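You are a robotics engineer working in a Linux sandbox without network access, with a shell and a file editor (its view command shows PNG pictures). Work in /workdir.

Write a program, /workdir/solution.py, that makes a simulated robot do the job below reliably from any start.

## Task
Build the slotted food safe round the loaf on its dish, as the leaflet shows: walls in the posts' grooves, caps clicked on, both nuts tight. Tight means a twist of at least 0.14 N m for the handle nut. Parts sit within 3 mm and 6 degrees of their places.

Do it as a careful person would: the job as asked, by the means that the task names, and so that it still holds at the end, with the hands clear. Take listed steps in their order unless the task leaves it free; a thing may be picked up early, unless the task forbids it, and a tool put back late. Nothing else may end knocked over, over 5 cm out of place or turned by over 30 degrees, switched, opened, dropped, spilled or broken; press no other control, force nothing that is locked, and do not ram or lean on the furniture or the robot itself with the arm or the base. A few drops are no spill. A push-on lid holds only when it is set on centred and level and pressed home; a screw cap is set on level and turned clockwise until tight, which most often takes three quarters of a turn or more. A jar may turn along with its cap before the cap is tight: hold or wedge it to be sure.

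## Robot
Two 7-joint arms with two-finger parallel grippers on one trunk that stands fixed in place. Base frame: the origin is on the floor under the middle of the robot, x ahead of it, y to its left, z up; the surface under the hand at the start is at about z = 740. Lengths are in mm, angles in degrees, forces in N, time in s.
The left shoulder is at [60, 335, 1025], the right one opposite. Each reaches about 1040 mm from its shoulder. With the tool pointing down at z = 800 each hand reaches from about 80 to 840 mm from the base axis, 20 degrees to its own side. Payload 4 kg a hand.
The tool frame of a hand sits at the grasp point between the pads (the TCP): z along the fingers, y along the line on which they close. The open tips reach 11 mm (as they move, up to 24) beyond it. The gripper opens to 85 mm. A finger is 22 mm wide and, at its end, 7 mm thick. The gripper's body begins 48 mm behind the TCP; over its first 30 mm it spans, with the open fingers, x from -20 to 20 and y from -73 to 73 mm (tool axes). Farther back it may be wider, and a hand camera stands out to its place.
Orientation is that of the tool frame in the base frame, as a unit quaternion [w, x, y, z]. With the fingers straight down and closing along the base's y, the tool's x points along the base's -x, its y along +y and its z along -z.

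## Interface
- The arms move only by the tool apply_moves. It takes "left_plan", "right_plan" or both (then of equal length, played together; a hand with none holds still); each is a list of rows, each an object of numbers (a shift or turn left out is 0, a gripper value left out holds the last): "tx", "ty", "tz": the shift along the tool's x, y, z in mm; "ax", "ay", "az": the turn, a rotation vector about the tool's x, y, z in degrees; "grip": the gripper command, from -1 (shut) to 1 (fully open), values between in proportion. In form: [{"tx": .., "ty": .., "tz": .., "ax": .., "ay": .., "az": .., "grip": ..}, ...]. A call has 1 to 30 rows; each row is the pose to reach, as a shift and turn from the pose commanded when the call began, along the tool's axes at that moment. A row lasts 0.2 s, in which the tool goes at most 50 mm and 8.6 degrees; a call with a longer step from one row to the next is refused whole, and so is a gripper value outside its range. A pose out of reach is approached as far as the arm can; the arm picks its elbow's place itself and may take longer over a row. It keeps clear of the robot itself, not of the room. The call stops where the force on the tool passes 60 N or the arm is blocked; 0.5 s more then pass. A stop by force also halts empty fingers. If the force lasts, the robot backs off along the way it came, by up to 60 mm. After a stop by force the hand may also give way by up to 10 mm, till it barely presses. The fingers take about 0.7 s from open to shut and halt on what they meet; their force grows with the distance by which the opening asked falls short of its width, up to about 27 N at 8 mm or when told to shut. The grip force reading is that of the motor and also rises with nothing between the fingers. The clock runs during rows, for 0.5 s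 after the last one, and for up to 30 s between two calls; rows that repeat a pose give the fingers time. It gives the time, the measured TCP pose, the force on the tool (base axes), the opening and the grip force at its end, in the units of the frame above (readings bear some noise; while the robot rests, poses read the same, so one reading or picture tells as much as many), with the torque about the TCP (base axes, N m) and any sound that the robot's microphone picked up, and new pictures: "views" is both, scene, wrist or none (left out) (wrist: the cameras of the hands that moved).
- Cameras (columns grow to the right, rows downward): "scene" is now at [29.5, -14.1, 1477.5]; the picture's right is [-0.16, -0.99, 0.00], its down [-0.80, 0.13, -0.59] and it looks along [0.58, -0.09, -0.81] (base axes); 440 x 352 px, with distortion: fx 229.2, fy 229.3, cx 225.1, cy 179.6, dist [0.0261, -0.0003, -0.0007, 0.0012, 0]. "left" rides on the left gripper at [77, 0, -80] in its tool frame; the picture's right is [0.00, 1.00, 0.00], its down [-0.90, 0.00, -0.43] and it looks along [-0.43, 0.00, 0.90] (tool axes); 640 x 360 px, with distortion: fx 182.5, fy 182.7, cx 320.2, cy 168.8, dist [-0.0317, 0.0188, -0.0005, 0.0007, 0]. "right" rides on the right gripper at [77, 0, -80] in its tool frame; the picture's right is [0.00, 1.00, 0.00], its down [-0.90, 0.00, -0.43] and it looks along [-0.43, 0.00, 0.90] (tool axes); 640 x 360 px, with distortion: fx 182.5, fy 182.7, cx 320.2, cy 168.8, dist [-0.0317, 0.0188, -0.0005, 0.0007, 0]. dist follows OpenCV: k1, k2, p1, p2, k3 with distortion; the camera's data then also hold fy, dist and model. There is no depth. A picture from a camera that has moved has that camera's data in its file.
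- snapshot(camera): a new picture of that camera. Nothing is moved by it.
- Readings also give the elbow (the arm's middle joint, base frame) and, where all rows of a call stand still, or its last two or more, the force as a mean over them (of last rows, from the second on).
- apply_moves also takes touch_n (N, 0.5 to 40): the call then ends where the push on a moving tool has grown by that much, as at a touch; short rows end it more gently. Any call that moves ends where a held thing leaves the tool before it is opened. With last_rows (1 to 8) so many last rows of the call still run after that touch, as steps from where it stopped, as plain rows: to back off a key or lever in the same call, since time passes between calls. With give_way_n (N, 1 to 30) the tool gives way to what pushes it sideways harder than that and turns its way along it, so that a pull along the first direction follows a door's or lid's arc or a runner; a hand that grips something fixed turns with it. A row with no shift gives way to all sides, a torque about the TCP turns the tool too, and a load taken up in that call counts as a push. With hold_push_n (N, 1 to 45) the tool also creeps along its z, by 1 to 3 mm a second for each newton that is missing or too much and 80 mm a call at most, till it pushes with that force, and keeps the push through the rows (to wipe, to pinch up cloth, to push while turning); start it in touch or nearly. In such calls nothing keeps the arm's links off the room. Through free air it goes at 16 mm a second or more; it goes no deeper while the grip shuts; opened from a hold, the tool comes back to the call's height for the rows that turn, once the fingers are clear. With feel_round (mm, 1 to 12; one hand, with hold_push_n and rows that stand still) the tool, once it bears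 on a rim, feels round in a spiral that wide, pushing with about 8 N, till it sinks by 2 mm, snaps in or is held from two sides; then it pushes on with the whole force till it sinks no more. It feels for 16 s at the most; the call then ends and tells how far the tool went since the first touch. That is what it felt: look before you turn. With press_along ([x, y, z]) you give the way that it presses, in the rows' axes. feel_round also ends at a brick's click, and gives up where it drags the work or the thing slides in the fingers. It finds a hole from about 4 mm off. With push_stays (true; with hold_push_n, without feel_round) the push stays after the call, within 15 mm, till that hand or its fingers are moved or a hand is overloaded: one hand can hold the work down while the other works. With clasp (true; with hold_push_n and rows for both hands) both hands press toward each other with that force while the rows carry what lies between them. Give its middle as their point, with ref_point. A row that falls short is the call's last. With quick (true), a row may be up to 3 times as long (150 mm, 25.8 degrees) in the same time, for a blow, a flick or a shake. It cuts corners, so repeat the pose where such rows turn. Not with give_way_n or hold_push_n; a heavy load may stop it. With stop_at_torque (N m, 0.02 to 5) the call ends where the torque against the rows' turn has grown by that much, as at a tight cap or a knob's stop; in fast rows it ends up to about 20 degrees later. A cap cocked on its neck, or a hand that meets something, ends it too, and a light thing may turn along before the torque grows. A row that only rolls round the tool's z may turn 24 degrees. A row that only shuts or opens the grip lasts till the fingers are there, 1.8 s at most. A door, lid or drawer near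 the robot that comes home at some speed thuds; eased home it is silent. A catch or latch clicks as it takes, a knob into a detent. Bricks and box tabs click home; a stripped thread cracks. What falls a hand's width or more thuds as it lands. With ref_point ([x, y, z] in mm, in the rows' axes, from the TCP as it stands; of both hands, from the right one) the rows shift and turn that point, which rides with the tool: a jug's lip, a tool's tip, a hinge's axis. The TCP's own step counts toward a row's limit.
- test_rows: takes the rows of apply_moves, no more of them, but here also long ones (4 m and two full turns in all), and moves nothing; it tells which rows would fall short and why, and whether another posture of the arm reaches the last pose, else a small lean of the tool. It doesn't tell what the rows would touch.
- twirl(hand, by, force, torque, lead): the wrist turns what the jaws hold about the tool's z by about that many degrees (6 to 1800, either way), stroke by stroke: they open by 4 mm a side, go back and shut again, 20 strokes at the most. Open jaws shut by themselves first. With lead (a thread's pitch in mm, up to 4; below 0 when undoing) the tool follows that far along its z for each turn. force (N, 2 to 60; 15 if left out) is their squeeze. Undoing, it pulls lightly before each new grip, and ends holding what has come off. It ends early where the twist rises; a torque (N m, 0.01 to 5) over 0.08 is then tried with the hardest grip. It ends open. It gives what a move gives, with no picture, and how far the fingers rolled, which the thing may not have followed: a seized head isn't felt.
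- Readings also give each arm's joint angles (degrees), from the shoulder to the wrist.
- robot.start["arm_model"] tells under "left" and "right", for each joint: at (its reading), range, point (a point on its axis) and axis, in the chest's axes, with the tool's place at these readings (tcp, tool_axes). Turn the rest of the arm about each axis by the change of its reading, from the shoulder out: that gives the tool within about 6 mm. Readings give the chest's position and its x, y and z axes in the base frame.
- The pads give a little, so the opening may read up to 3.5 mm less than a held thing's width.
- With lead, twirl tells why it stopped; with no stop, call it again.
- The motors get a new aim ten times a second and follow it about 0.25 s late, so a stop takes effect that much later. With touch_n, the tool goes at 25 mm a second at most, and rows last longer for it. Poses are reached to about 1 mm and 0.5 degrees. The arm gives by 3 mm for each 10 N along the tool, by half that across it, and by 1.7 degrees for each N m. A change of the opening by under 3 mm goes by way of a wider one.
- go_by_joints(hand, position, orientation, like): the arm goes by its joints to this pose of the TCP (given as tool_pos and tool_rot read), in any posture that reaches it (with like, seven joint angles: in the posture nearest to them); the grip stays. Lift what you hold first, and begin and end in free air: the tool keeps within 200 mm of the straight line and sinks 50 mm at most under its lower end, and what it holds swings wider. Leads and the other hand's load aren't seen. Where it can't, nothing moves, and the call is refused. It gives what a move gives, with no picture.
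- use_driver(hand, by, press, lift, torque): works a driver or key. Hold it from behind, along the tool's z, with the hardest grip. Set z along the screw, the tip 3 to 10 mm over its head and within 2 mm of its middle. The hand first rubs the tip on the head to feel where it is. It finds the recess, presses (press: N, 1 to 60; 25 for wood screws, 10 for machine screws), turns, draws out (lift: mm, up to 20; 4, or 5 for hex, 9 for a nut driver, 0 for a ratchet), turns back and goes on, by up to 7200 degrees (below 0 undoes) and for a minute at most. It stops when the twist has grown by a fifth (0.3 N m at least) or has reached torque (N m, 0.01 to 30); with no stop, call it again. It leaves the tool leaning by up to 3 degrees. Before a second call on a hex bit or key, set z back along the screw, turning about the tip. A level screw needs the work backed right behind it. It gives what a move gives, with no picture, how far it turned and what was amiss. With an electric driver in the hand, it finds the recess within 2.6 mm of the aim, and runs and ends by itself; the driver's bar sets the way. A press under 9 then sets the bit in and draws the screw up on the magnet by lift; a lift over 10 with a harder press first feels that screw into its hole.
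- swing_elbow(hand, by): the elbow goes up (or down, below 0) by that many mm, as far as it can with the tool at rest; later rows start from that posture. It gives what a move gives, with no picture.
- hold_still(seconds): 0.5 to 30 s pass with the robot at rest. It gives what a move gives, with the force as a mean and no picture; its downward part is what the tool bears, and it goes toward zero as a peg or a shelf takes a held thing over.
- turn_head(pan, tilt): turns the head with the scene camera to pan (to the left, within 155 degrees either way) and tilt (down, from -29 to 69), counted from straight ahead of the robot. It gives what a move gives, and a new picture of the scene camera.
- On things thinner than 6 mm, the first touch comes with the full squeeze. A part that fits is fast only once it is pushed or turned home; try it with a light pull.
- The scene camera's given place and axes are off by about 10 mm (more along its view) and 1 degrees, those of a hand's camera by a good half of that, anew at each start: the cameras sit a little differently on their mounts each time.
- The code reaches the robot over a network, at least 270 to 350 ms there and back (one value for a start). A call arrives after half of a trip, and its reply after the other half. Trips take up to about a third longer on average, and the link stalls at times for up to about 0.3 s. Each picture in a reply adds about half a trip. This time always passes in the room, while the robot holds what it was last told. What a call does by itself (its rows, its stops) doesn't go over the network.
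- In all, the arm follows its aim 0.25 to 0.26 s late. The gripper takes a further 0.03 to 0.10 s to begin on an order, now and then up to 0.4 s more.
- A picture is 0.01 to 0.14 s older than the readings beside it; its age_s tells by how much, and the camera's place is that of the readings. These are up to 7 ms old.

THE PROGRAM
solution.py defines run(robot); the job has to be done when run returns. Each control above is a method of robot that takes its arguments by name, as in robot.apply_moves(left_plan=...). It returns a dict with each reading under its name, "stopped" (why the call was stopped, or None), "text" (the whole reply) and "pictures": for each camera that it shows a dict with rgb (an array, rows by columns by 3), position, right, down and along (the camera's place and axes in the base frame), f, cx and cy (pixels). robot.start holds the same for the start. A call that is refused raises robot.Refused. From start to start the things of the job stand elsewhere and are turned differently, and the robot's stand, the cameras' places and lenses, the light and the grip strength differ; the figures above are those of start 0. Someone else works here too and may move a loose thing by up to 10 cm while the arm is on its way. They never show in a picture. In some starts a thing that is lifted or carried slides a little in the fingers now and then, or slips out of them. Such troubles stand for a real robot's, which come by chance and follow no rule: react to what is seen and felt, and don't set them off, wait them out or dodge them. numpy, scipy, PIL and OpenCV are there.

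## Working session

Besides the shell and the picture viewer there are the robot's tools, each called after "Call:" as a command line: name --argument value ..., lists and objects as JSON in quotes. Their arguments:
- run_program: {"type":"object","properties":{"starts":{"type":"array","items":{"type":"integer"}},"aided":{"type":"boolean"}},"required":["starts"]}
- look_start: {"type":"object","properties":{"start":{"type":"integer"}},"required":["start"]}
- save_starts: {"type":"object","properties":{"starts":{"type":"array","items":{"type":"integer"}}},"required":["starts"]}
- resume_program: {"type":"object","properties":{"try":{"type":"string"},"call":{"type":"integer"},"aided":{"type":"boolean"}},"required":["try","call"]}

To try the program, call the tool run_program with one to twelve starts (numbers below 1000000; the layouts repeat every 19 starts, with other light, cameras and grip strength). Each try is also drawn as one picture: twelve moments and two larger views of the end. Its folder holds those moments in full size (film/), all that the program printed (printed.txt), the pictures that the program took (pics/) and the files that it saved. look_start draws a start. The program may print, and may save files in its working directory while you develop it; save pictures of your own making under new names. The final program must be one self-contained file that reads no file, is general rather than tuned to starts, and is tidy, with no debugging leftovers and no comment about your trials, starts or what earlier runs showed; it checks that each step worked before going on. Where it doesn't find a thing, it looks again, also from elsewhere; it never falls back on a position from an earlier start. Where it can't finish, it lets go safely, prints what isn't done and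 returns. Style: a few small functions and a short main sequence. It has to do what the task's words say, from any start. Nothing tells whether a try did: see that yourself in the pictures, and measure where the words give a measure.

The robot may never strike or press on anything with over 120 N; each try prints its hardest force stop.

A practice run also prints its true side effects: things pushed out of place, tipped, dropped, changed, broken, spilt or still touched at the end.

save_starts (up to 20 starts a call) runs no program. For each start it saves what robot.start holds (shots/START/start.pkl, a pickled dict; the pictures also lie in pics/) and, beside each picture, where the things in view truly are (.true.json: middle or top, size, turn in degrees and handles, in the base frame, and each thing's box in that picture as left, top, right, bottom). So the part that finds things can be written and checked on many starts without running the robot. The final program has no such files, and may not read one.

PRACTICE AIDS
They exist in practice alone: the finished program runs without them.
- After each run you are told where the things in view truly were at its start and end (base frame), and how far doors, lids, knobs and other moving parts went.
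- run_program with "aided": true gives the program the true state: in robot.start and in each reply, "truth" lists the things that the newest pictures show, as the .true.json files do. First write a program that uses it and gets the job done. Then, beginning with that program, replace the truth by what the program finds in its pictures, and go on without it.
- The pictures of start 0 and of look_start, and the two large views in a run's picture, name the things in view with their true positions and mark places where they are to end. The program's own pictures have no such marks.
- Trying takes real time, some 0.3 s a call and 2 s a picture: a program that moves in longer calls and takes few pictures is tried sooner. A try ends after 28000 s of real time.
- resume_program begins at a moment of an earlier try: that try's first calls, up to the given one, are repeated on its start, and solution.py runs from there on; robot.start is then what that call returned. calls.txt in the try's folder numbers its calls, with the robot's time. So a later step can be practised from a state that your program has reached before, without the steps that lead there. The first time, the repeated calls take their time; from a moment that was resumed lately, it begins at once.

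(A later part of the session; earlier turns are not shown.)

```bash
cd /workdir; ls; wc -l dev/?_*.py; cat dev/a_geom.py dev/e_arm.py
```

```text
build.py
cam.py
data
dev
dev_old1
lib.py
mont.py
pics
runs
short.sh
shots
solution.py
start0
sub.py
up.py
v
   84 dev/a_geom.py
  142 dev/b_shapes.py
  324 dev/c_vision.py
  183 dev/e_arm.py
  123 dev/f_cell.py
  148 dev/g_plan.py
  284 dev/h_steps.py
   16 dev/z_survey.py
 1304 total
"""Builds the slotted food safe round the loaf, in the order of the leaflet."""
import itertools
from dataclasses import dataclass
from functools import cache, cached_property

import cv2
import numpy as np
from scipy.optimize import least_squares, linear_sum_assignment
from scipy.spatial.transform import Rotation

UP = np.array([0.0, 0.0, 1.0])


class Trouble(Exception):
    """A step did not work out."""


# ---------------------------------------------------------------- poses (4 x 4 matrices; mm and degrees)

def pose(shift=(0, 0, 0), turn=(0, 0, 0)):
    T = np.eye(4)
    T[:3, :3] = Rotation.from_rotvec(np.radians(np.asarray(turn, float))).as_matrix()
    T[:3, 3] = shift
    return T


def flat(point, yaw=0.0):
    return pose(point, (0, 0, yaw))


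def inv(T):
    return np.linalg.inv(T)


def carry(T, points):
    return np.asarray(points, float) @ T[:3, :3].T + T[:3, 3]


def turn_of(T):
    return np.degrees(Rotation.from_matrix(T[:3, :3]).as_rotvec())


def yaw_of(T):
    return float(np.degrees(np.arctan2(T[1, 0], T[0, 0])))


def tilt_of(T):
    return between(T[:3, 2], UP)


def wrap(angle, period=360.0):
    return (angle + period / 2) % period - period / 2


def norm(v):
    return float(np.linalg.norm(v))


def between(a, b):
    return np.degrees(np.arctan2(np.linalg.norm(np.cross(a, b), axis=-1), (a * b).sum(-1)))


def gap(A, B):
    """Level distance between two poses."""
    return norm((A - B)[:2, 3])


def moved(T, shift):
    return pose(shift) @ T


def raised(T, height):
    return moved(T, height * UP)


def turned(T, turn, point):
    """The pose, turned about a point by a rotation vector of the base frame."""
    return pose(point, turn) @ moved(T, -np.asarray(point, float))


def pointing_down(point, yaw=0.0, lean=0.0):
    """Tool pose; at yaw 0 the camera is on the robot's side, and a lean above 0 lowers it."""
    return flat(point, yaw) @ pose(turn=(0, 180 - lean, 0))


# ---------------------------------------------------------------- the arms

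UPPER, FORE, WRIST, FAR, NEAR = 420.8, 314.3, 309.0, 722.0, 265.0


@cache
def hand_points(opening):
    """Points on the skin of the hand, its camera and the wrist, in the tool frame."""
    return np.vstack([block(low, high, 8 if high[2] > -15 else 13) for low, high in hand(opening).boxes]
                     + [block((50, -25, -110), (105, 25, -62), 13)] + [ring(46, -z, corners=12) for z in range(75, 360, 25)])


def line(a, b, step=45.0, twist=0.0):
    """Poses from a to b, one a row. twist is the turn about the upright on the way, which may pass half a turn."""
    rest = turn_of(inv(flat((0, 0, 0), twist) @ a) @ b)
    rows = int(max(1, np.ceil(norm(b[:3, 3] - a[:3, 3]) / step), np.ceil((abs(twist) + norm(rest)) / 8)))
    poses = [flat((0, 0, 0), twist * f) @ a @ pose(turn=rest * f) for f in np.arange(1, rows + 1) / rows]
    for i, T in enumerate(poses):
        T[:3, 3] = a[:3, 3] + (b - a)[:3, 3] * (i + 1) / rows
    return poses


class Arm:
    def __init__(self, cell, side):
        start = cell.robot.start
        self.cell, self.side, self.sign = cell, side, 1 if side == 'left' else -1
        self.shoulder = np.add(start['chest position'], start['arm_model'][side]['point'][1])
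        self.home = pointing_down((330, 600 * self.sign, 1030), 100 * self.sign)
        self.camera, self.bias = Camera(), np.zeros(3)
        self.miss = np.zeros(3)     # by how much the tool happened to miss its last aim
        self.held, self.in_hand, self.width = None, None, 0.0

    def read(self, name):
        return np.array(self.cell.state[f'{self.side}_{name}'], float)

    @property
    def tool(self):
        T = pose(self.read('tool_pos') + self.bias)
        T[:3, :3] = Rotation.from_quat(np.roll(self.read('tool_rot'), -1)).as_matrix()
        return T

    @property
    def opening(self):
        return float(self.read('opening'))

    @property
    def parked(self):
        return gap(self.tool, self.home) < 30

    def stretch(self, T):
        """From the shoulder to the wrist."""
        return T[..., :3, 3] - WRIST * T[..., :3, 2] - self.shoulder

    def wrist(self, T):
        """With the elbow up: how far the wrist is swivelled and bent, and its roll, which cannot pass 0."""
        v, y, z = self.stretch(T), T[..., :3, 1], T[..., :3, 2]
        span, side = np.linalg.norm(v, axis=-1, keepdims=True), np.cross(UP, v)
        side /= np.linalg.norm(side, axis=-1, keepdims=True)
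        dip = np.arccos(np.clip((FORE ** 2 + span ** 2 - UPPER ** 2) / (2 * FORE * span), -1, 1))
        forearm = v * np.cos(dip) + np.cross(side, v) * np.sin(dip)
        axis = np.cross(forearm, z)
        return between(axis, side), between(forearm, z), np.degrees(np.arctan2((np.cross(y, axis) * z).sum(-1), (axis * y).sum(-1))) % 360

    def twist(self, T):
        """The tool's yaw, counted so that it runs without a jump over the range of the last joint."""
        v = self.stretch(T)
        return np.degrees(np.arctan2(v[..., 1], v[..., 0])) + self.wrist(T)[2]

    def strain(self, T):
        """0 for an easy pose, 1 at the limit of what the arm can do."""
        span, (swivel, bend, roll) = np.linalg.norm(self.stretch(T), axis=-1), self.wrist(T)
        return np.maximum(0, 1 + np.max([(span - FAR) / 70, (NEAR - span) / 50, (swivel - 85) / 30, (bend - 110) / 10, (25 - bend) / 20,
                                         (abs(roll - 180) - 158) / 25], 0))

    def within_reach(self, T):
        """The pose, shifted level toward or away from the shoulder as far as needed."""
        v = self.stretch(T)
        low, high = np.sqrt(np.maximum(np.square([NEAR, FAR]) - v[2] ** 2, 0))
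        return moved(T, np.r_[v[:2] * (np.clip(norm(v[:2]), low, high) / norm(v[:2]) - 1), 0])

    def rows(self, steps, opening=None, **options):
        """One call, with its rows given as steps in the tool frame. Tells whether it was stopped."""
        plan = [dict(zip(('tx', 'ty', 'tz', 'ax', 'ay', 'az'), map(float, np.r_[T[:3, 3], turn_of(T)]))) for T in steps]
        if opening is not None:
            plan = [dict(row, grip=float(np.clip(opening / 42.6 - 1, -1, 1))) for row in plan]
        aim = moved(self.tool, -self.miss) @ steps[-1]
        self.cell.state = self.cell.robot.apply_moves(**{f'{self.side}_plan': plan}, **options)
        miss = (self.tool - aim)[:3, 3]
        self.miss = miss / 2 if norm(miss) < 1.5 else np.zeros(3)
        if self.held and (self.opening < self.width - 2.5 or 'left the tool' in str(self.cell.state['stopped'])):
            part, self.held = self.held, None
            self.cell.lose(part, self.tool[:3, 3])
            raise Trouble(f'the {part.kind.name} slipped out of the fingers')
        return bool(self.cell.state['stopped'])

    def jaws(self, opening):
        self.rows([np.eye(4)], opening)

    def follow(self, poses, opening=None, **options):
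        """Goes through poses of the base frame. Tells whether it was stopped."""
        while poses:
            here = inv(moved(self.tool, -self.miss))
            steps = list(itertools.takewhile(lambda T: norm(turn_of(T)) < 165, (here @ T for T in poses[:30])))
            lead = line(np.eye(4), steps[0], 49)[:-1]
            steps = (lead + steps)[:30]
            poses = poses[len(steps) - len(lead):]
            if self.rows(steps, opening, **options):
                return True
        return False

    def go(self, goal, step=20.0, opening=None, **options):
        """Goes straight to the goal. Tells whether it was stopped."""
        return self.follow(line(self.tool, goal, step), opening, **options)

    def look(self):
        shot = Shot(self.cell.robot.snapshot(camera=self.side)['pictures'][self.side], self.camera)
        self.bias += 0.2 * (shot.tool - self.tool)[:3, 3]
        if self.held:
            self.held.at = shot.tool @ self.in_hand
        shot.things = [Part(part.kind, part.at, part.fitted) for part in self.cell.parts] + [Part(hand(round(self.opening)), shot.tool)]
        return shot

    def skin(self, opening):
        """Points on the hand and on what it holds, in the tool frame."""
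        points = hand_points(round(opening))
        return np.r_[points, carry(self.in_hand, self.held.kind.skin)] if self.held else points

    def route(self, goal, opening):
        """Up, across and down to the goal, as low as leaves room all the way across."""
        start, skin, best = self.tool, self.skin(max(opening or 0, self.opening)), None
        twist = self.twist(goal) - self.twist(start)
        ends = min(self.cell.room([T], skin) for T in (start, goal))
        for height in max(start[2, 3], goal[2, 3]) + np.arange(0, 300, 20):
            a, b = (raised(T, height - T[2, 3]) for T in (start, goal))
            a, b = (T if np.allclose(T, end) else self.within_reach(T) for T, end in ((a, start), (b, goal)))
            across = [self.within_reach(T) for T in line(a, b, 15, twist)[:-1]] + [b]
            room = min(self.cell.room([a] + across, skin), self.cell.room(line(start, a, 15) + line(b, goal, 15), skin) + 30 - ends)
            if best is None or room > best[0] + 1:
                best = room, [start, a] + [self.within_reach(T) for T in line(a, b, 40, twist)[:-1]] + [b, b, goal]
            if room >= 25:
                break
        return [T for a, b in zip(best[1], best[1][1:]) for T in line(a, b)]

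    def travel(self, goal, opening=None):
        self.cell.other(self).park()
        if norm((self.tool - goal)[:3, 3]) + norm(turn_of(inv(self.tool) @ goal)) < 5 and abs(self.opening - (opening or self.opening)) < 2:
            return
        if self.follow(self.route(goal, opening) + [goal], opening) or norm((self.tool - goal)[:3, 3]) > 8:
            raise Trouble(f'the {self.side} hand did not get through: {self.cell.state["stopped"]}')

    def lookouts(self, hover, opening):
        """Upright poses at about that place to look down from: the most alike first, then others well apart in their twist."""
        poses = []
        for turn in range(0, 360, 20):
            T = self.within_reach(pointing_down(hover[:3, 3], yaw_of(hover) + turn))
            while self.cell.room([T], hand_points(round(opening))) < 15:
                T = self.within_reach(raised(T, 15))
            poses.append(T)
        aim = 0.9 * self.twist(hover) + 0.1 * self.twist(self.tool)
        chosen = []
        for T in sorted(poses, key=lambda T: abs(self.twist(T) - aim)):
            if self.strain(T) < 1.01 and all(abs(self.twist(T) - self.twist(other)) > 70 for other in chosen):
                chosen.append(T)
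        return chosen

    def look_from(self, T, opening):
        self.travel(T, opening)
        return self.look()

    def park(self):
        if not self.parked:
            self.follow(self.route(self.home, None))

    def unwind(self):
        """Goes home by the joints, into the posture with the elbow up."""
        try:
            self.cell.state = self.cell.robot.go_by_joints(
                hand=self.side, position=self.home[:3, 3].tolist(), like=[-45, 15, -10, 95, 0, 70, 120],
                orientation=np.roll(Rotation.from_matrix(self.home[:3, :3]).as_quat(), 1).tolist())
        except self.cell.robot.Refused:
            self.park()
```

```bash
cd /workdir; cat dev/h_steps.py
```

```text
# ---------------------------------------------------------------- taking and putting

def sight(cell, move):
    """Looks at a part from close by and takes note of how it lies. Gives the pictures."""
    part, kind = move.part, move.part.kind
    arm, opening = move.arm or cell.handiest(part.at[:3, 3]), move.grip.gape if move.arm else 40
    hover = raised(move.start @ move.grip.tool, 45) if move.arm else pointing_down(part.at[:3, 3] + (kind.size[2] + 60) * UP)
    stops = arm.lookouts(hover, opening)
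    first = 1 if kind in (POST, WALL) else 2
    stops, shots = stops[:first][::-1] + stops[first:3], []
    for T in stops:
        shots.append(arm.look_from(T, opening))
        if len(shots) >= min(first, len(stops)):
            spread = np.minimum(kind.loose, (3, 3, 3 if len(shots) > 1 else 0.3, 4, 4, 10))
            found = fit_tumbled(shots, kind, part.at) if kind.tumbles else refit(shots, kind, part.at, spread)
            if found.share > 0.6 or found.share < 0.15:
                break
    if not shots or found.share < 0.42:
        cell.lose(part, part.at[:3, 3])
        raise Trouble(f'the {kind.name} is not where it was seen')
    part.at = cell.settled(kind, found.at)
    return shots


def take(cell, move):
    arm, part, grip = move.arm, move.part, move.grip
    goal = move.start @ grip.tool
    cell.spoilt.append(goal)
    arm.travel(raised(goal, 45), grip.gape)
    poses = line(arm.tool, raised(goal, 25), 5)
    arm.follow(poses + line(poses[-1], goal, 5) + [goal], touch_n=6)
    if (arm.tool - goal)[2, 3] > 2.5:
        raise Trouble(f'the fingers met something at the {part.kind.name}')
    arm.jaws(grip.width - 4 if part.kind is LOAF else 0)
    if abs(arm.opening - grip.width + 0.5) > 3:
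        raise Trouble(f'the fingers missed the {part.kind.name}')
    cell.spoilt.pop()
    arm.held, arm.width = part, arm.opening
    arm.in_hand = moved(inv(grip.tool), (inv(arm.tool) @ goal)[:3, 3] * (1, 0, 1))
    arm.go(raised(arm.tool, 40), 14)


def lower(arm, goal, entry):
    """Lowers the hand toward the goal till it touches. Tells how far above the goal that is."""
    height, heights = (arm.tool - goal)[2, 3], []
    while height > -9:
        height -= 2 if height < 7 or abs(height - entry - 2) < 8 else 5
        heights.append(height)
    arm.follow([raised(goal, height) for height in heights], touch_n=6)
    return (arm.tool - goal)[2, 3]


def release(arm, at, opening):
    arm.held.at, arm.held = at, None
    arm.follow([arm.tool] + line(arm.tool, raised(arm.tool, 45), 15), opening)


def set_down(move, at):
    """Sets the held part down by touch alone."""
    arm = move.arm
    goal, entry = at @ inv(arm.in_hand), 40 if move.part.kind.name in STANDS else 15
    arm.travel(raised(goal, entry + 15))
    arm.follow([raised(goal, entry + 6)] * 2, touch_n=6)
    height = lower(arm, goal, entry)
    release(arm, raised(at, max(height - 1, 0)), move.grip.gape)


def aim(cell, arm, place, height):
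    """Looks at the held part and at the safe, and stops so high over the place. Gives the tool's pose for the part to sit there."""
    shot, kind = arm.look(), arm.held.kind
    found = refit([shot], kind, arm.held.at, (2, 0.3, 0.7, 3 if kind is HANDLE else 0.3, 2, 0.3), frame=shot.tool)
    if found.share > 0.45:
        arm.in_hand = inv(shot.tool) @ found.at
    if not cell.track([shot]):
        raise Trouble('the safe is not where it was seen')
    goal = cell.base @ place @ inv(arm.in_hand)
    if arm.follow(line(arm.tool, raised(goal, height + 4), 5) + [raised(goal, height)] * 2, touch_n=6):
        arm.go(raised(arm.tool, 15))
    return goal


def seat(arm, goal):
    """Lowers the held part into its place, feeling for the way in where it sticks. Tells how far it stays above it."""
    kind = arm.held.kind
    above = 1.5 if kind is CAP else 0
    height = lower(arm, goal, ENTRY[kind]) - above
    if height > 2.5 and kind is not LOAF:
        arm.rows([np.eye(4)] * 3, hold_push_n=10, feel_round=3, press_along=(-arm.tool[2, :3]).tolist())
        height = (arm.tool - goal)[2, 3] - above
        if height > 1:
            height = lower(arm, moved(goal, (*(arm.tool - goal)[:2, 3], 0)), 0) - above
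    return height


def click(arm):
    """Presses a cap on, harder and harder. Tells whether it clicked."""
    for push in (14, 20, 28):
        arm.go(raised(arm.tool, -12), 2, touch_n=push - max(arm.read('force')[2], 0) * 0.5)
        if 'snap' in str(arm.cell.state.get('heard')):
            return True
    return False


def put(cell, move):
    """Fits the held part to the safe and lets go of it."""
    arm, part, kind = move.arm, move.part, move.part.kind
    place, entry = inv(cell.base) @ move.goal, ENTRY[kind]
    arm.travel(raised(move.goal @ inv(arm.in_hand), max(entry, ROD_TOP - place[2, 3]) + 15))
    if kind in (DISH, LOAF):
        aim(cell, arm, place, entry + 15)
    for last in (False, False, True):
        goal = aim(cell, arm, place, entry + 4)
        height = seat(arm, goal)
        if height < 2.5 or height < entry / 2 and last:
            break
        arm.go(raised(goal, entry + 15), 10)
    else:
        raise Trouble(f'the {kind.name} does not go in')
    sure = click(arm) if kind is CAP else height < 2.5
    part.fitted = True
    release(arm, cell.base @ place, move.grip.gape)
    shot = arm.look()
    cell.track([shot])
    found = fit([shot], kind, part.at, (0.5, 0.5, 2, 0.3, 0.3, 3), CLOSE)
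    if not sure and (found.at - part.at)[2, 3] > (1 if kind is CAP else 2):
        part.at, part.fitted = found.at, False
        raise Trouble(f'the {kind.name} stands too high')
    if not sure and found.share < 0.4 or found.share < 0.2 and kind is not LOAF:
        cell.lose(part, part.at[:3, 3])
        raise Trouble(f'the {kind.name} is not in its place')


def vacant(cell, kind):
    return [place for place in PLACES[kind] if not any(gap(part.at, cell.base @ place) < 10 for part in cell.fitted(kind))]


def bring(cell, kind):
    """Fits one more part of this kind, or brings it to where it is better taken."""
    if not cell.loose(kind):
        cell.seek(kind)
    move = Planner(cell).next_move(kind, vacant(cell, kind))
    sight(cell, move)
    move = Planner(cell).way(move.part, move.place)
    if not move.arm:
        raise Trouble(f'no hand gets at the {kind.name}')
    take(cell, move)
    try:
        set_down(move, move.goal) if move.place is None else put(cell, move)
    finally:
        if move.arm.held:
            set_down(move, move.start)


# ---------------------------------------------------------------- setting right and tightening

def centre(cell, part):
    """Shifts the loaf till it lies in the middle."""
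    place, = PLACES[part.kind]
    for last in (False, False, True):
        cell.track(sight(cell, Planner(cell).fitting(part, place)))
        off, askew = gap(part.at, cell.base), abs(wrap(yaw_of(inv(cell.base) @ part.at), 180))
        if off < (2.5 if last else 1.6) and askew < 4:
            return
        move = Planner(cell).fitting(part, place)
        if last or not move.arm:
            raise Trouble(f'the {part.kind.name} lies {off:.1f} mm off the middle')
        take(cell, move)
        set_down(move, move.goal)


def best_hold(cell, tools, swing=0):
    """The arm and the pose, of these, at which it works with the least strain."""
    return min(itertools.product(cell.arms, tools),
               key=lambda pair: pair[0].strain(pair[1] @ np.array(rolls(-swing, swing))).max() + 0.3 * pair[0].parked)


def rolls(*angles):
    return [pose(turn=(0, 0, angle)) for angle in angles]


def square(cell, post):
    """Turns a post back that the walls have twisted, by pressing the side of the fingers on one of its outer faces."""
    faces = [flat((0, 0, 0), turn) @ pointing_down((-25, 0, 70 + tip(6)), 180) for turn in (0, 90)]
    arm, tool = best_hold(cell, [post.at @ face for face in faces])
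    face = inv(post.at) @ tool
    for last in (False, False, True):
        shot = arm.look_from(raised(post.at @ face, 38), 6)
        cell.track([shot])
        found = fit([shot], POST, post.at, (0.7, 0.7, 0.3, 0, 0, 6), CLOSE)
        askew = abs(wrap(yaw_of(found.at) - yaw_of(post.at)))
        if askew < (4.5 if last else 2.5):
            return
        if last:
            raise Trouble(f'a post stays twisted by {askew:.0f} degrees')
        tool = moved(post.at, (*(found.at - post.at)[:2, 3], 0)) @ face
        if not arm.go(tool, 5, touch_n=5):
            arm.follow([tool @ pose((x, 0, 0)) for x in (1.5, 3, 4, 5, 5.7, 5.7)], touch_n=4)
        arm.follow([tool] + line(tool, raised(tool, 38), 15))


SWING, TIGHT = 42, 0.2


def tighten(cell, nut):
    """Turns a nut down stroke by stroke, and then tight while the hand presses the safe onto the board."""
    holds = [cell.base @ pointing_down((*(inv(cell.base) @ nut.at)[:2, 3], ROOF_TOP + 8.5 + tip(20)), yaw) for yaw in (0, 180)]
    arm, tool = best_hold(cell, holds, SWING)
    shot = arm.look_from(raised(tool, 45), 30)
    cell.track([shot])
    found = fit([shot], NUT, nut.at, (1, 1, 0.3, 0, 0, 0), CLOSE)
    tool = pointing_down((*found.at[:2, 3], tool[2, 3]), yaw_of(tool) + 180)
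    if arm.follow(line(arm.tool, tool, 5) + [tool], touch_n=6):
        raise Trouble('the fingers met something at the nut')
    snug = False
    for stroke in range(45):
        back = -SWING - turn_of(inv(tool) @ arm.tool)[2]
        arm.rows(rolls(0, *np.linspace(0, back, 5)[1:]), 30)
        if stroke < 14 and not snug:
            snug = arm.rows(rolls(*np.linspace(0, 2 * SWING, 5)), 17, stop_at_torque=0.1)
            continue
        arm.jaws(0)
        tight = arm.rows([pose((0, 0, 3.5)) @ T for T in rolls(*np.linspace(0, 2 * SWING, 15))], stop_at_torque=TIGHT)
        twist = arm.read('wrist_torque')[2]
        arm.rows([np.eye(4), pose((0, 0, -3.5))], 30)
        if tight and twist > 0.15:
            return arm.go(raised(arm.tool, 45), 15)
    raise Trouble('a nut does not get tight')


# ---------------------------------------------------------------- the job

def let_go(cell):
    """Empties the hands and lifts them clear."""
    for arm in cell.arms:
        if arm.held:
            lower(arm, raised(arm.tool, BOARD - arm.tool[2, 3]), 0)
            release(arm, arm.tool @ arm.in_hand, arm.opening + 13)
        elif not arm.parked:
            arm.follow([arm.tool] + line(arm.tool, raised(arm.tool, 50), 15), min(max(arm.opening + 6, 20), 85))


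def persist(cell, step, *what):
    """Does a step, and after trouble makes sure of the safe and tries again."""
    for last in [False] * 4 + [True]:
        try:
            return step(cell, *what)
        except Trouble as trouble:
            print(f'Trouble: {trouble}')
            let_go(cell)
            if last:
                raise
            cell.find_safe()


def build(cell, kind):
    """Fits all parts of a kind."""
    for _ in range(4 * KIT[kind]):
        if vacant(cell, kind):
            persist(cell, bring, kind)
    if vacant(cell, kind):
        raise Trouble(f'a {kind.name} is still missing')


def finish(cell, kind):
    """The work that follows the fitting of a kind."""
    step, parts = {LOAF: (centre, LOAF), WALL: (square, POST), NUT: (tighten, NUT)}.get(kind, (None, None))
    for part in cell.fitted(parts):
        persist(cell, step, part)


def run(robot):
    cell, todo = Cell(robot), list(PLACES)
    try:
        cell.survey()
        while todo:
            build(cell, todo[0])
            finish(cell, todo[0])
            todo.pop(0)
    except Trouble as trouble:
        print(f'Not done: {", ".join(kind.name for kind in todo)} ({trouble})')
    for arm in cell.arms:
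        arm.park()
```

```bash
cd /workdir; cat dev/b_shapes.py dev/f_cell.py
```

```text
# ---------------------------------------------------------------- the parts (origin in the middle of the underside)

def ring(radius, z, x=0.0, y=0.0, corners=24):
    a = np.linspace(0, 2 * np.pi, corners, endpoint=False)
    return np.c_[x + radius * np.cos(a), y + radius * np.sin(a), np.full(corners, float(z))]


def slab(length, width, levels, radius=0.0, x=0.0):
    """Corners of a block with rounded upright edges."""
    a = np.radians(np.linspace(0, 90, 5 if radius else 1))
    arc = np.c_[length / 2 - radius + radius * np.cos(a), width / 2 - radius + radius * np.sin(a)]
    return np.array([(x + sx * u, sy * v, z) for u, v in arc for sx in (1, -1) for sy in (1, -1) for z in levels])


def block(low, high, step):
    """Points on the faces of a box."""
    axes = [np.linspace(a, b, max(2, int(np.ceil((b - a) / step)) + 1)) for a, b in zip(low, high)]
    points = np.stack(np.meshgrid(*axes, indexing='ij'), -1).reshape(-1, 3)
    return points[(np.isclose(points, low) | np.isclose(points, high)).any(1)]


def box(length, width, low, high, x=0.0, y=0.0):
    return np.array([(x - length / 2, y - width / 2, low), (x + length / 2, y + width / 2, high)])


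@dataclass(eq=False)
class Kind:
    """A sort of part."""
    name: str
    boxes: list                     # the room that it takes
    colour: str = ''
    period: float = 180             # the turn after which it looks the same
    pieces: list = ()               # convex pieces that make its outline
    holes: list = ()
    patches: list = ()              # level patches that give it away: colour, height, length, width, free rim
    marks: list = ()                # dark places that tell its quarter turns apart
    loose: tuple = ()               # how far a rough find may be off, along and about its axes
    tumbles: tuple = ()             # the tilts at which it may lie when it has fallen over

    @cached_property
    def size(self):
        return np.ptp(np.vstack(self.boxes), axis=0)

    @cached_property
    def skin(self):
        return np.vstack([block(low, high, 12) for low, high in self.boxes] if self.period else self.pieces)

    @cached_property
    def twins(self):
        """The turns that leave it looking the same."""
        turns = [flat((0, 0, 0), yaw) for yaw in np.arange(0, 360, self.period or 15)]
        return np.array(turns + [pose(UP * self.size[2], (0, 180, 0)) @ T for T in turns if self is NUT])

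    def middle(self, T):
        return carry(T, UP * self.size[2] / 2)

    def resting(self, T, level):
        """The pose, raised or lowered till the part just touches that level."""
        return raised(T, level - carry(T, self.skin)[:, 2].min())


@dataclass(eq=False)
class Part:
    kind: Kind
    at: np.ndarray
    fitted: bool = False

    @property
    def top(self):
        return self.kind.middle(self.at)[2] + np.abs(self.at[2, :3]) @ self.kind.size / 2

    def distance(self, points, within=15.0):
        """How far the nearest of the points is from the part, if within so much; below 0 inside it."""
        local = carry(inv(self.at), points)
        corners = np.vstack(self.kind.boxes)
        local = local[(np.abs(local - (corners.min(0) + corners.max(0)) / 2) < self.kind.size / 2 + within).all(1)]
        if not len(local):
            return within
        over = np.array([np.maximum(low - local, local - high) for low, high in self.kind.boxes])
        return (np.linalg.norm(np.maximum(over, 0), axis=-1) + np.minimum(over.max(-1), 0)).min()

    def hides(self, eye, points):
        """Which of the points lie behind the part."""
        eye, points = carry(inv(self.at), eye), carry(inv(self.at), points)
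        t = (np.array(self.kind.boxes)[:, :, None] + np.array([-0.7, 0.7])[:, None, None] - eye) / (points - eye + 1e-9)
        enter, leave = t.min(1).max(-1), t.max(1).min(-1)
        return ((enter < leave) & (leave > 0) & (enter < 0.985)).any(0)


TABLE, BOARD = 740.0, 750.0
PITCH, PLATE, ROD_TOP, ROOF_TOP, STUD, STUD_TOP = 75.0, 12.0, 110.0, 101.0, 62.0, 22.0
CORNERS = [(PITCH, PITCH), (-PITCH, PITCH), (-PITCH, -PITCH), (PITCH, -PITCH)]

PADS = Kind('pads', [], 'dark',
            pieces=[np.r_[slab(22, 6.5, (-26.1, 8.3)), slab(15.8, 6.5, (11.4,))] + (0, y, 0) for y in (-45.95, 45.95)])
ROD = Kind('rod', [box(6, 6, 0, ROD_TOP)])
STANDS = {'wall': Kind('rack', [box(120, 20, 0, 25)]), 'post': Kind('pin', [box(4, 4, 0, 35)])}
PLANK = Kind('board', [box(880, 380, 0, 10)], 'wood', pieces=[slab(880, 380, (0, 10))],
             patches=[('wood', 0, 880, 380, 15)], loose=(15, 15, 0, 0, 0, 2))
BASE = Kind('base', [box(180, 180, 0, PLATE)], 'green', loose=(20, 20, 0, 0, 0, 10), patches=[('green', PLATE, 180, 180, 15)],
            pieces=[slab(179, 179, (10.8,))],
            marks=[p for s in (-1, 1) for u in range(-16, 17, 4) for p in ((61 * s, u, 13), (u, 45 * s, 13))])
LEAFLET = Kind('leaflet', [box(420, 6, 0, 297)], 'white', 360, [block((-210, -1, 0), (210, 1, 297), 30)],
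               patches=[('white', -5, 420, 24, 20)], loose=(15, 10, 0, 1, 0, 2))
DISH = Kind('dish', [box(116, 84, 0, 16)], 'white', patches=[('white', 12, 116, 84, 12)], loose=(8, 8, 3, 1, 1, 6),
            pieces=[np.r_[slab(114, 82, (11,), 9), slab(116, 84, (14, 15), 9.5), slab(113, 81, (16.3,), 8)]])
CRUST = np.r_[slab(95, 51.7, (34.5,), 5.5), slab(88, 44.5, (40,), 5.5)]
LOAF = Kind('loaf', [box(96, 52, 0, 40)], 'brown', patches=[('brown', 30, 96, 52, 20)], loose=(8, 8, 4, 3, 3, 10),
            pieces=[np.r_[slab(95, 51, (1,), 4), CRUST], CRUST])
POST = Kind('post', [box(20, 20, 0, 85)], 'green', 360, [slab(20, 20, (0, 85), 1.5), slab(20, 20, (85,), 1.5)], loose=(6, 6, 1, 0, 0, 20),
            patches=[('green', 40, 18, 18, 15), ('green', 78, 18, 18, 15)], marks=[(8, 0, 85), (0, 8, 85)])
WALL = Kind('wall', [box(137, 3, 0, 84)], 'white', pieces=[np.r_[slab(137, 3, (3, 81)), slab(131, 3, (0, 84))]],
            patches=[('rim', 83, 134, 4, 6)], loose=(5, 3, 0, 3, 0, 3))
ROOF = Kind('roof', [box(180, 180, 0, 4), box(36, 14, 4, 16)] + [box(6, 6, 4, STUD_TOP, x) for x in (-STUD, STUD)], 'white',
            pieces=[slab(179.8, 179.8, (0, 4), 8)], loose=(6, 6, 1, 0.5, 0.5, 4),
            holes=[ring(3.85, 4, x, y) for x, y in CORNERS], patches=[('white', 3, 180, 180, 12)],
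            marks=[(x, y, 4) for x in (-14, 0, 14) for y in (-64, -47, -30, 30, 47, 64)])
CAP = Kind('cap', [box(17, 17, 0, 16)], 'green', 0, [np.r_[ring(8, 0), ring(8.5, 10.5), ring(8.5, 12.8), ring(4.8, 16)]],
           [ring(3.7, 0)], [('green', 3, 12, 12, 20)], loose=(6, 6, 8, 0, 0, 0), tumbles=(45, 90, 135, 180))
HANDLE = Kind('handle', [box(50, 20, 0, 6, x) for x in (-48, 48)] + [box(74, 12, 39, 51)] + [box(12, 12, 6, 39, x) for x in (-31, 31)],
              'green', loose=(8, 6, 8, 2, 5, 5), holes=[ring(3.6, 6, x) for x in (-STUD, STUD)],
              pieces=[slab(50, 20, (0, 6), 4, x) for x in (-48, 48)]
              + [np.vstack([carry(pose((x, 0, 45), (0, 90, 0)), ring(5.8, 0)) for x in (-20, 20)])],
              patches=[('green', 0, 140, 16, 14), ('green', 40, 60, 9, 10)])
NUT = Kind('nut', [box(21, 21, 0, 12)], 'yellow', 0, [np.r_[ring(10.4, 0), ring(10.4, 12)]],
           [ring(3, 0), ring(3, 12)], [('yellow', 1, 16, 16, 20)], loose=(6, 6, 8, 0, 0, 0), tumbles=(40, 80))
KIT = {WALL: 4, POST: 4, ROOF: 1, DISH: 1, LOAF: 1, HANDLE: 1, CAP: 4, NUT: 2}


def tip(opening):
    """How far the fingertips reach beyond the TCP."""
    return float(np.sqrt(61.6 ** 2 - (min(opening, 85) / 2 - 4.8) ** 2) - 37.3)


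@cache
def hand(opening):
    """The gripper, its camera and the wrist, in the tool frame."""
    w, e = opening / 2, tip(opening)
    finger = [(15.8, 0, 6.5, e - 3, e), (22, 0, 6.5, e - 38, e - 3), (16, 6.5, 12.5, e - 40, e - 11), (26, 0, 33, e - 62, e - 42)]
    return Kind('hand', [box(length, b - a, low, high, 0, side * (w + (a + b) / 2)) for length, a, b, low, high in finger for side in (-1, 1)]
                + [box(40, 146, -80, -52)])

# ---------------------------------------------------------------- the work place

class Cell:
    """The robot and what it knows of the things on the table."""

    def __init__(self, robot):
        self.robot, self.state = robot, robot.start
        self.arms = [Arm(self, 'right'), Arm(self, 'left')]
        self.parts, self.board, self.base = [], None, None
        self.lost = []              # kind and last known place of parts that went missing
        self.spoilt = []            # tool poses at which a grip failed

    def other(self, arm):
        return self.arms[arm is self.arms[0]]

    def loose(self, kind):
        return [part for part in self.parts if part.kind is kind and not part.fitted]

    def fitted(self, kind):
        return [part for part in self.parts if part.kind is kind and part.fitted]

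    def near(self, cloud, within, but=()):
        """The distances from the points to the things that may be within so much of them."""
        low, high, held = cloud.min(0), cloud.max(0), [arm.held for arm in self.arms]
        close = [part for part in self.parts if part not in but and part not in held
                 and norm(part.at[:3, 3] - np.clip(part.at[:3, 3], low, high)) < norm(part.kind.size * np.array([0.5, 0.5, 1])) + within]
        return [part.distance(cloud[cloud[:, 2] < part.top + within], within) for part in close]

    def room(self, poses, points, but=()):
        """The least distance from points riding on these poses to anything that stands about."""
        cloud = np.concatenate([carry(T, points) for T in poses])
        return min([60.0, cloud[:, 2].min() - BOARD] + self.near(cloud, 60, but))

    def settled(self, kind, T):
        """The pose, made level and laid on a surface where it nearly is."""
        axis = np.sign(T[2, 2]) * T[:3, 2]
        T = turned(T, np.degrees(np.cross(axis, UP)), kind.middle(T)) if between(axis, UP) < 2 else T
        poses = [kind.resting(T, level) for level in (TABLE, BOARD, BOARD + ROOF_TOP)]
        return next((rest for rest in poses if abs((rest - T)[2, 3]) < 2.5), T)

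    def handiest(self, point):
        return min(self.arms, key=lambda arm: abs(norm((point - arm.shoulder)[:2]) - 450))

    def views(self, arm, centre):
        """Pictures of the arm's half of the table, from high and low and from opposite sides."""
        stops = ((-200, 330, 1130, 30), (-200, 110, 1130, 15), (-80, 20, 1020, 15), (-10, 10, 1010, 100), (100, 130, 1130, 180), (100, 380, 1130, 180))
        poses = [pointing_down((centre[0] + x, centre[1] + y * arm.sign, z), yaw * arm.sign) @ pose(-HAND_CAMERA[:3, 3]) for x, y, z, yaw in stops]
        return [arm.look_from(arm.within_reach(T), 85) for T in poses]

    def views_over(self, point, height):
        arm = self.handiest(point)
        return [arm.look_from(T, 85) for T in arm.lookouts(pointing_down((*point[:2], height), yaw_of(arm.tool) + 180), 85)[:3]]

    def survey(self):
        rough = rough_base([Shot(picture, Camera()) for picture in self.state['pictures'].values()])
        for arm in self.arms[::-1]:
            arm.unwind()
        self.take_stock(rough, [self.views(arm, rough[:2, 3]) for arm in self.arms])

    def take_stock(self, rough, series):
        shots = sum(series, [])
        bases = [gauge(own, rough) for own in series]
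        self.base = quarter_turned(shots, BASE, fit(shots, BASE, bases[0], BASE.loose, (2, 1.5)).at)
        centre = self.base[:2, 3]
        self.parts = [Part(BASE, self.base, True)] + [Part(ROD, self.base @ flat((x, y, 0)), True) for x, y in CORNERS]
        self.board, = [Part(PLANK, found.at) for found in detect(shots, PLANK, 1, Chart(centre, (400, 650), 5), self.parts)]
        self.parts += [Part(LEAFLET, found.at) for found in detect(shots, LEAFLET, 1, Chart(centre + (200, 0), (130, 550), 2), self.parts)]
        for kind, count in KIT.items():
            self.parts += [Part(kind, self.guess(kind, found.at)) for found in detect(shots, kind, count, self.whole_table(), self.parts)]
        self.parts += [Part(STANDS[part.kind.name], flat(part.at[:3, 3], yaw_of(part.at))) for part in self.parts if part.kind.name in STANDS]

    def whole_table(self):
        return Chart(self.board.at[:2, 3] + (50, 0), (320, 600), 2)

    def guess(self, kind, T):
        """The likely pose of a part that was seen from afar."""
        on_board = self.board.distance(np.array([[*T[:2, 3], BOARD - 5]])) < 0
        return kind.resting(T, BOARD if on_board else TABLE) if T[2, 3] < BOARD + 20 else T

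    def lose(self, part, point):
        self.parts.remove(part)
        self.lost.append((part.kind, point))

    def seek(self, kind):
        """Looks for a part that is missing: where it was last, then all over the table."""
        points = [point for what, point in self.lost if what is kind]
        for point in points[-1:] + [None]:
            if point is None:
                shots, charts = [shot for arm in self.arms for shot in self.views(arm, self.base[:2, 3])], [(self.whole_table(), self.parts)]
            else:
                shots, charts = self.views_over(point, max(point[2], BOARD + 170)), [(Chart(point, (200, 200), 2), self.parts)]
            charts += [(Chart(roof.at[:2, 3], (90, 90), 2, BOARD + ROOF_TOP), self.fitted(CAP) + self.fitted(HANDLE) + self.fitted(NUT))
                       for roof in self.fitted(ROOF)]
            fits = [found for chart, known in charts for found in detect(shots, kind, 3, chart, known)
                    if found.share > 0.3 and sum(gap(found.at, flat(point)) < 12 for point in points) < 2]
            if fits:
                return self.parts.append(Part(kind, self.guess(kind, max(fits, key=lambda found: found.share).at)))
        raise Trouble(f'a {kind.name} is nowhere to be seen')

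    def track(self, shots):
        """Follows the safe, which slides easily. Tells whether it is about where it was."""
        guide = (self.fitted(ROOF) + self.fitted(BASE))[0]
        found = refit(shots, guide.kind, guide.at, (1, 1, 0, 0, 0, 0.4), CLOSE)
        if found.shown > 60 and found.share > 0.45:
            self.shift_safe(found.at @ inv(guide.at))
        return found.shown <= 60 or found.share > 0.45

    def find_safe(self):
        shots = self.views_over(self.base[:3, 3], BOARD + 260)
        if not self.track(shots):
            guide = (self.fitted(ROOF) + self.fitted(BASE))[0]
            for shot in shots:
                shot.things = [thing for thing in shot.things if not thing.fitted]
            starts = [moved(guide.at, (x, y, 0)) for x in range(-90, 91, 30) for y in range(-90, 91, 30)]
            found = max((fit(shots, guide.kind, T, (20, 20, 0, 0, 0, 10), WIDE) for T in starts), key=lambda found: found.score)
            self.shift_safe(found.at @ inv(guide.at))

    def shift_safe(self, shift):
        self.base = shift @ self.base
        for part in self.parts:
            if part.fitted:
                part.at = shift @ part.at
```

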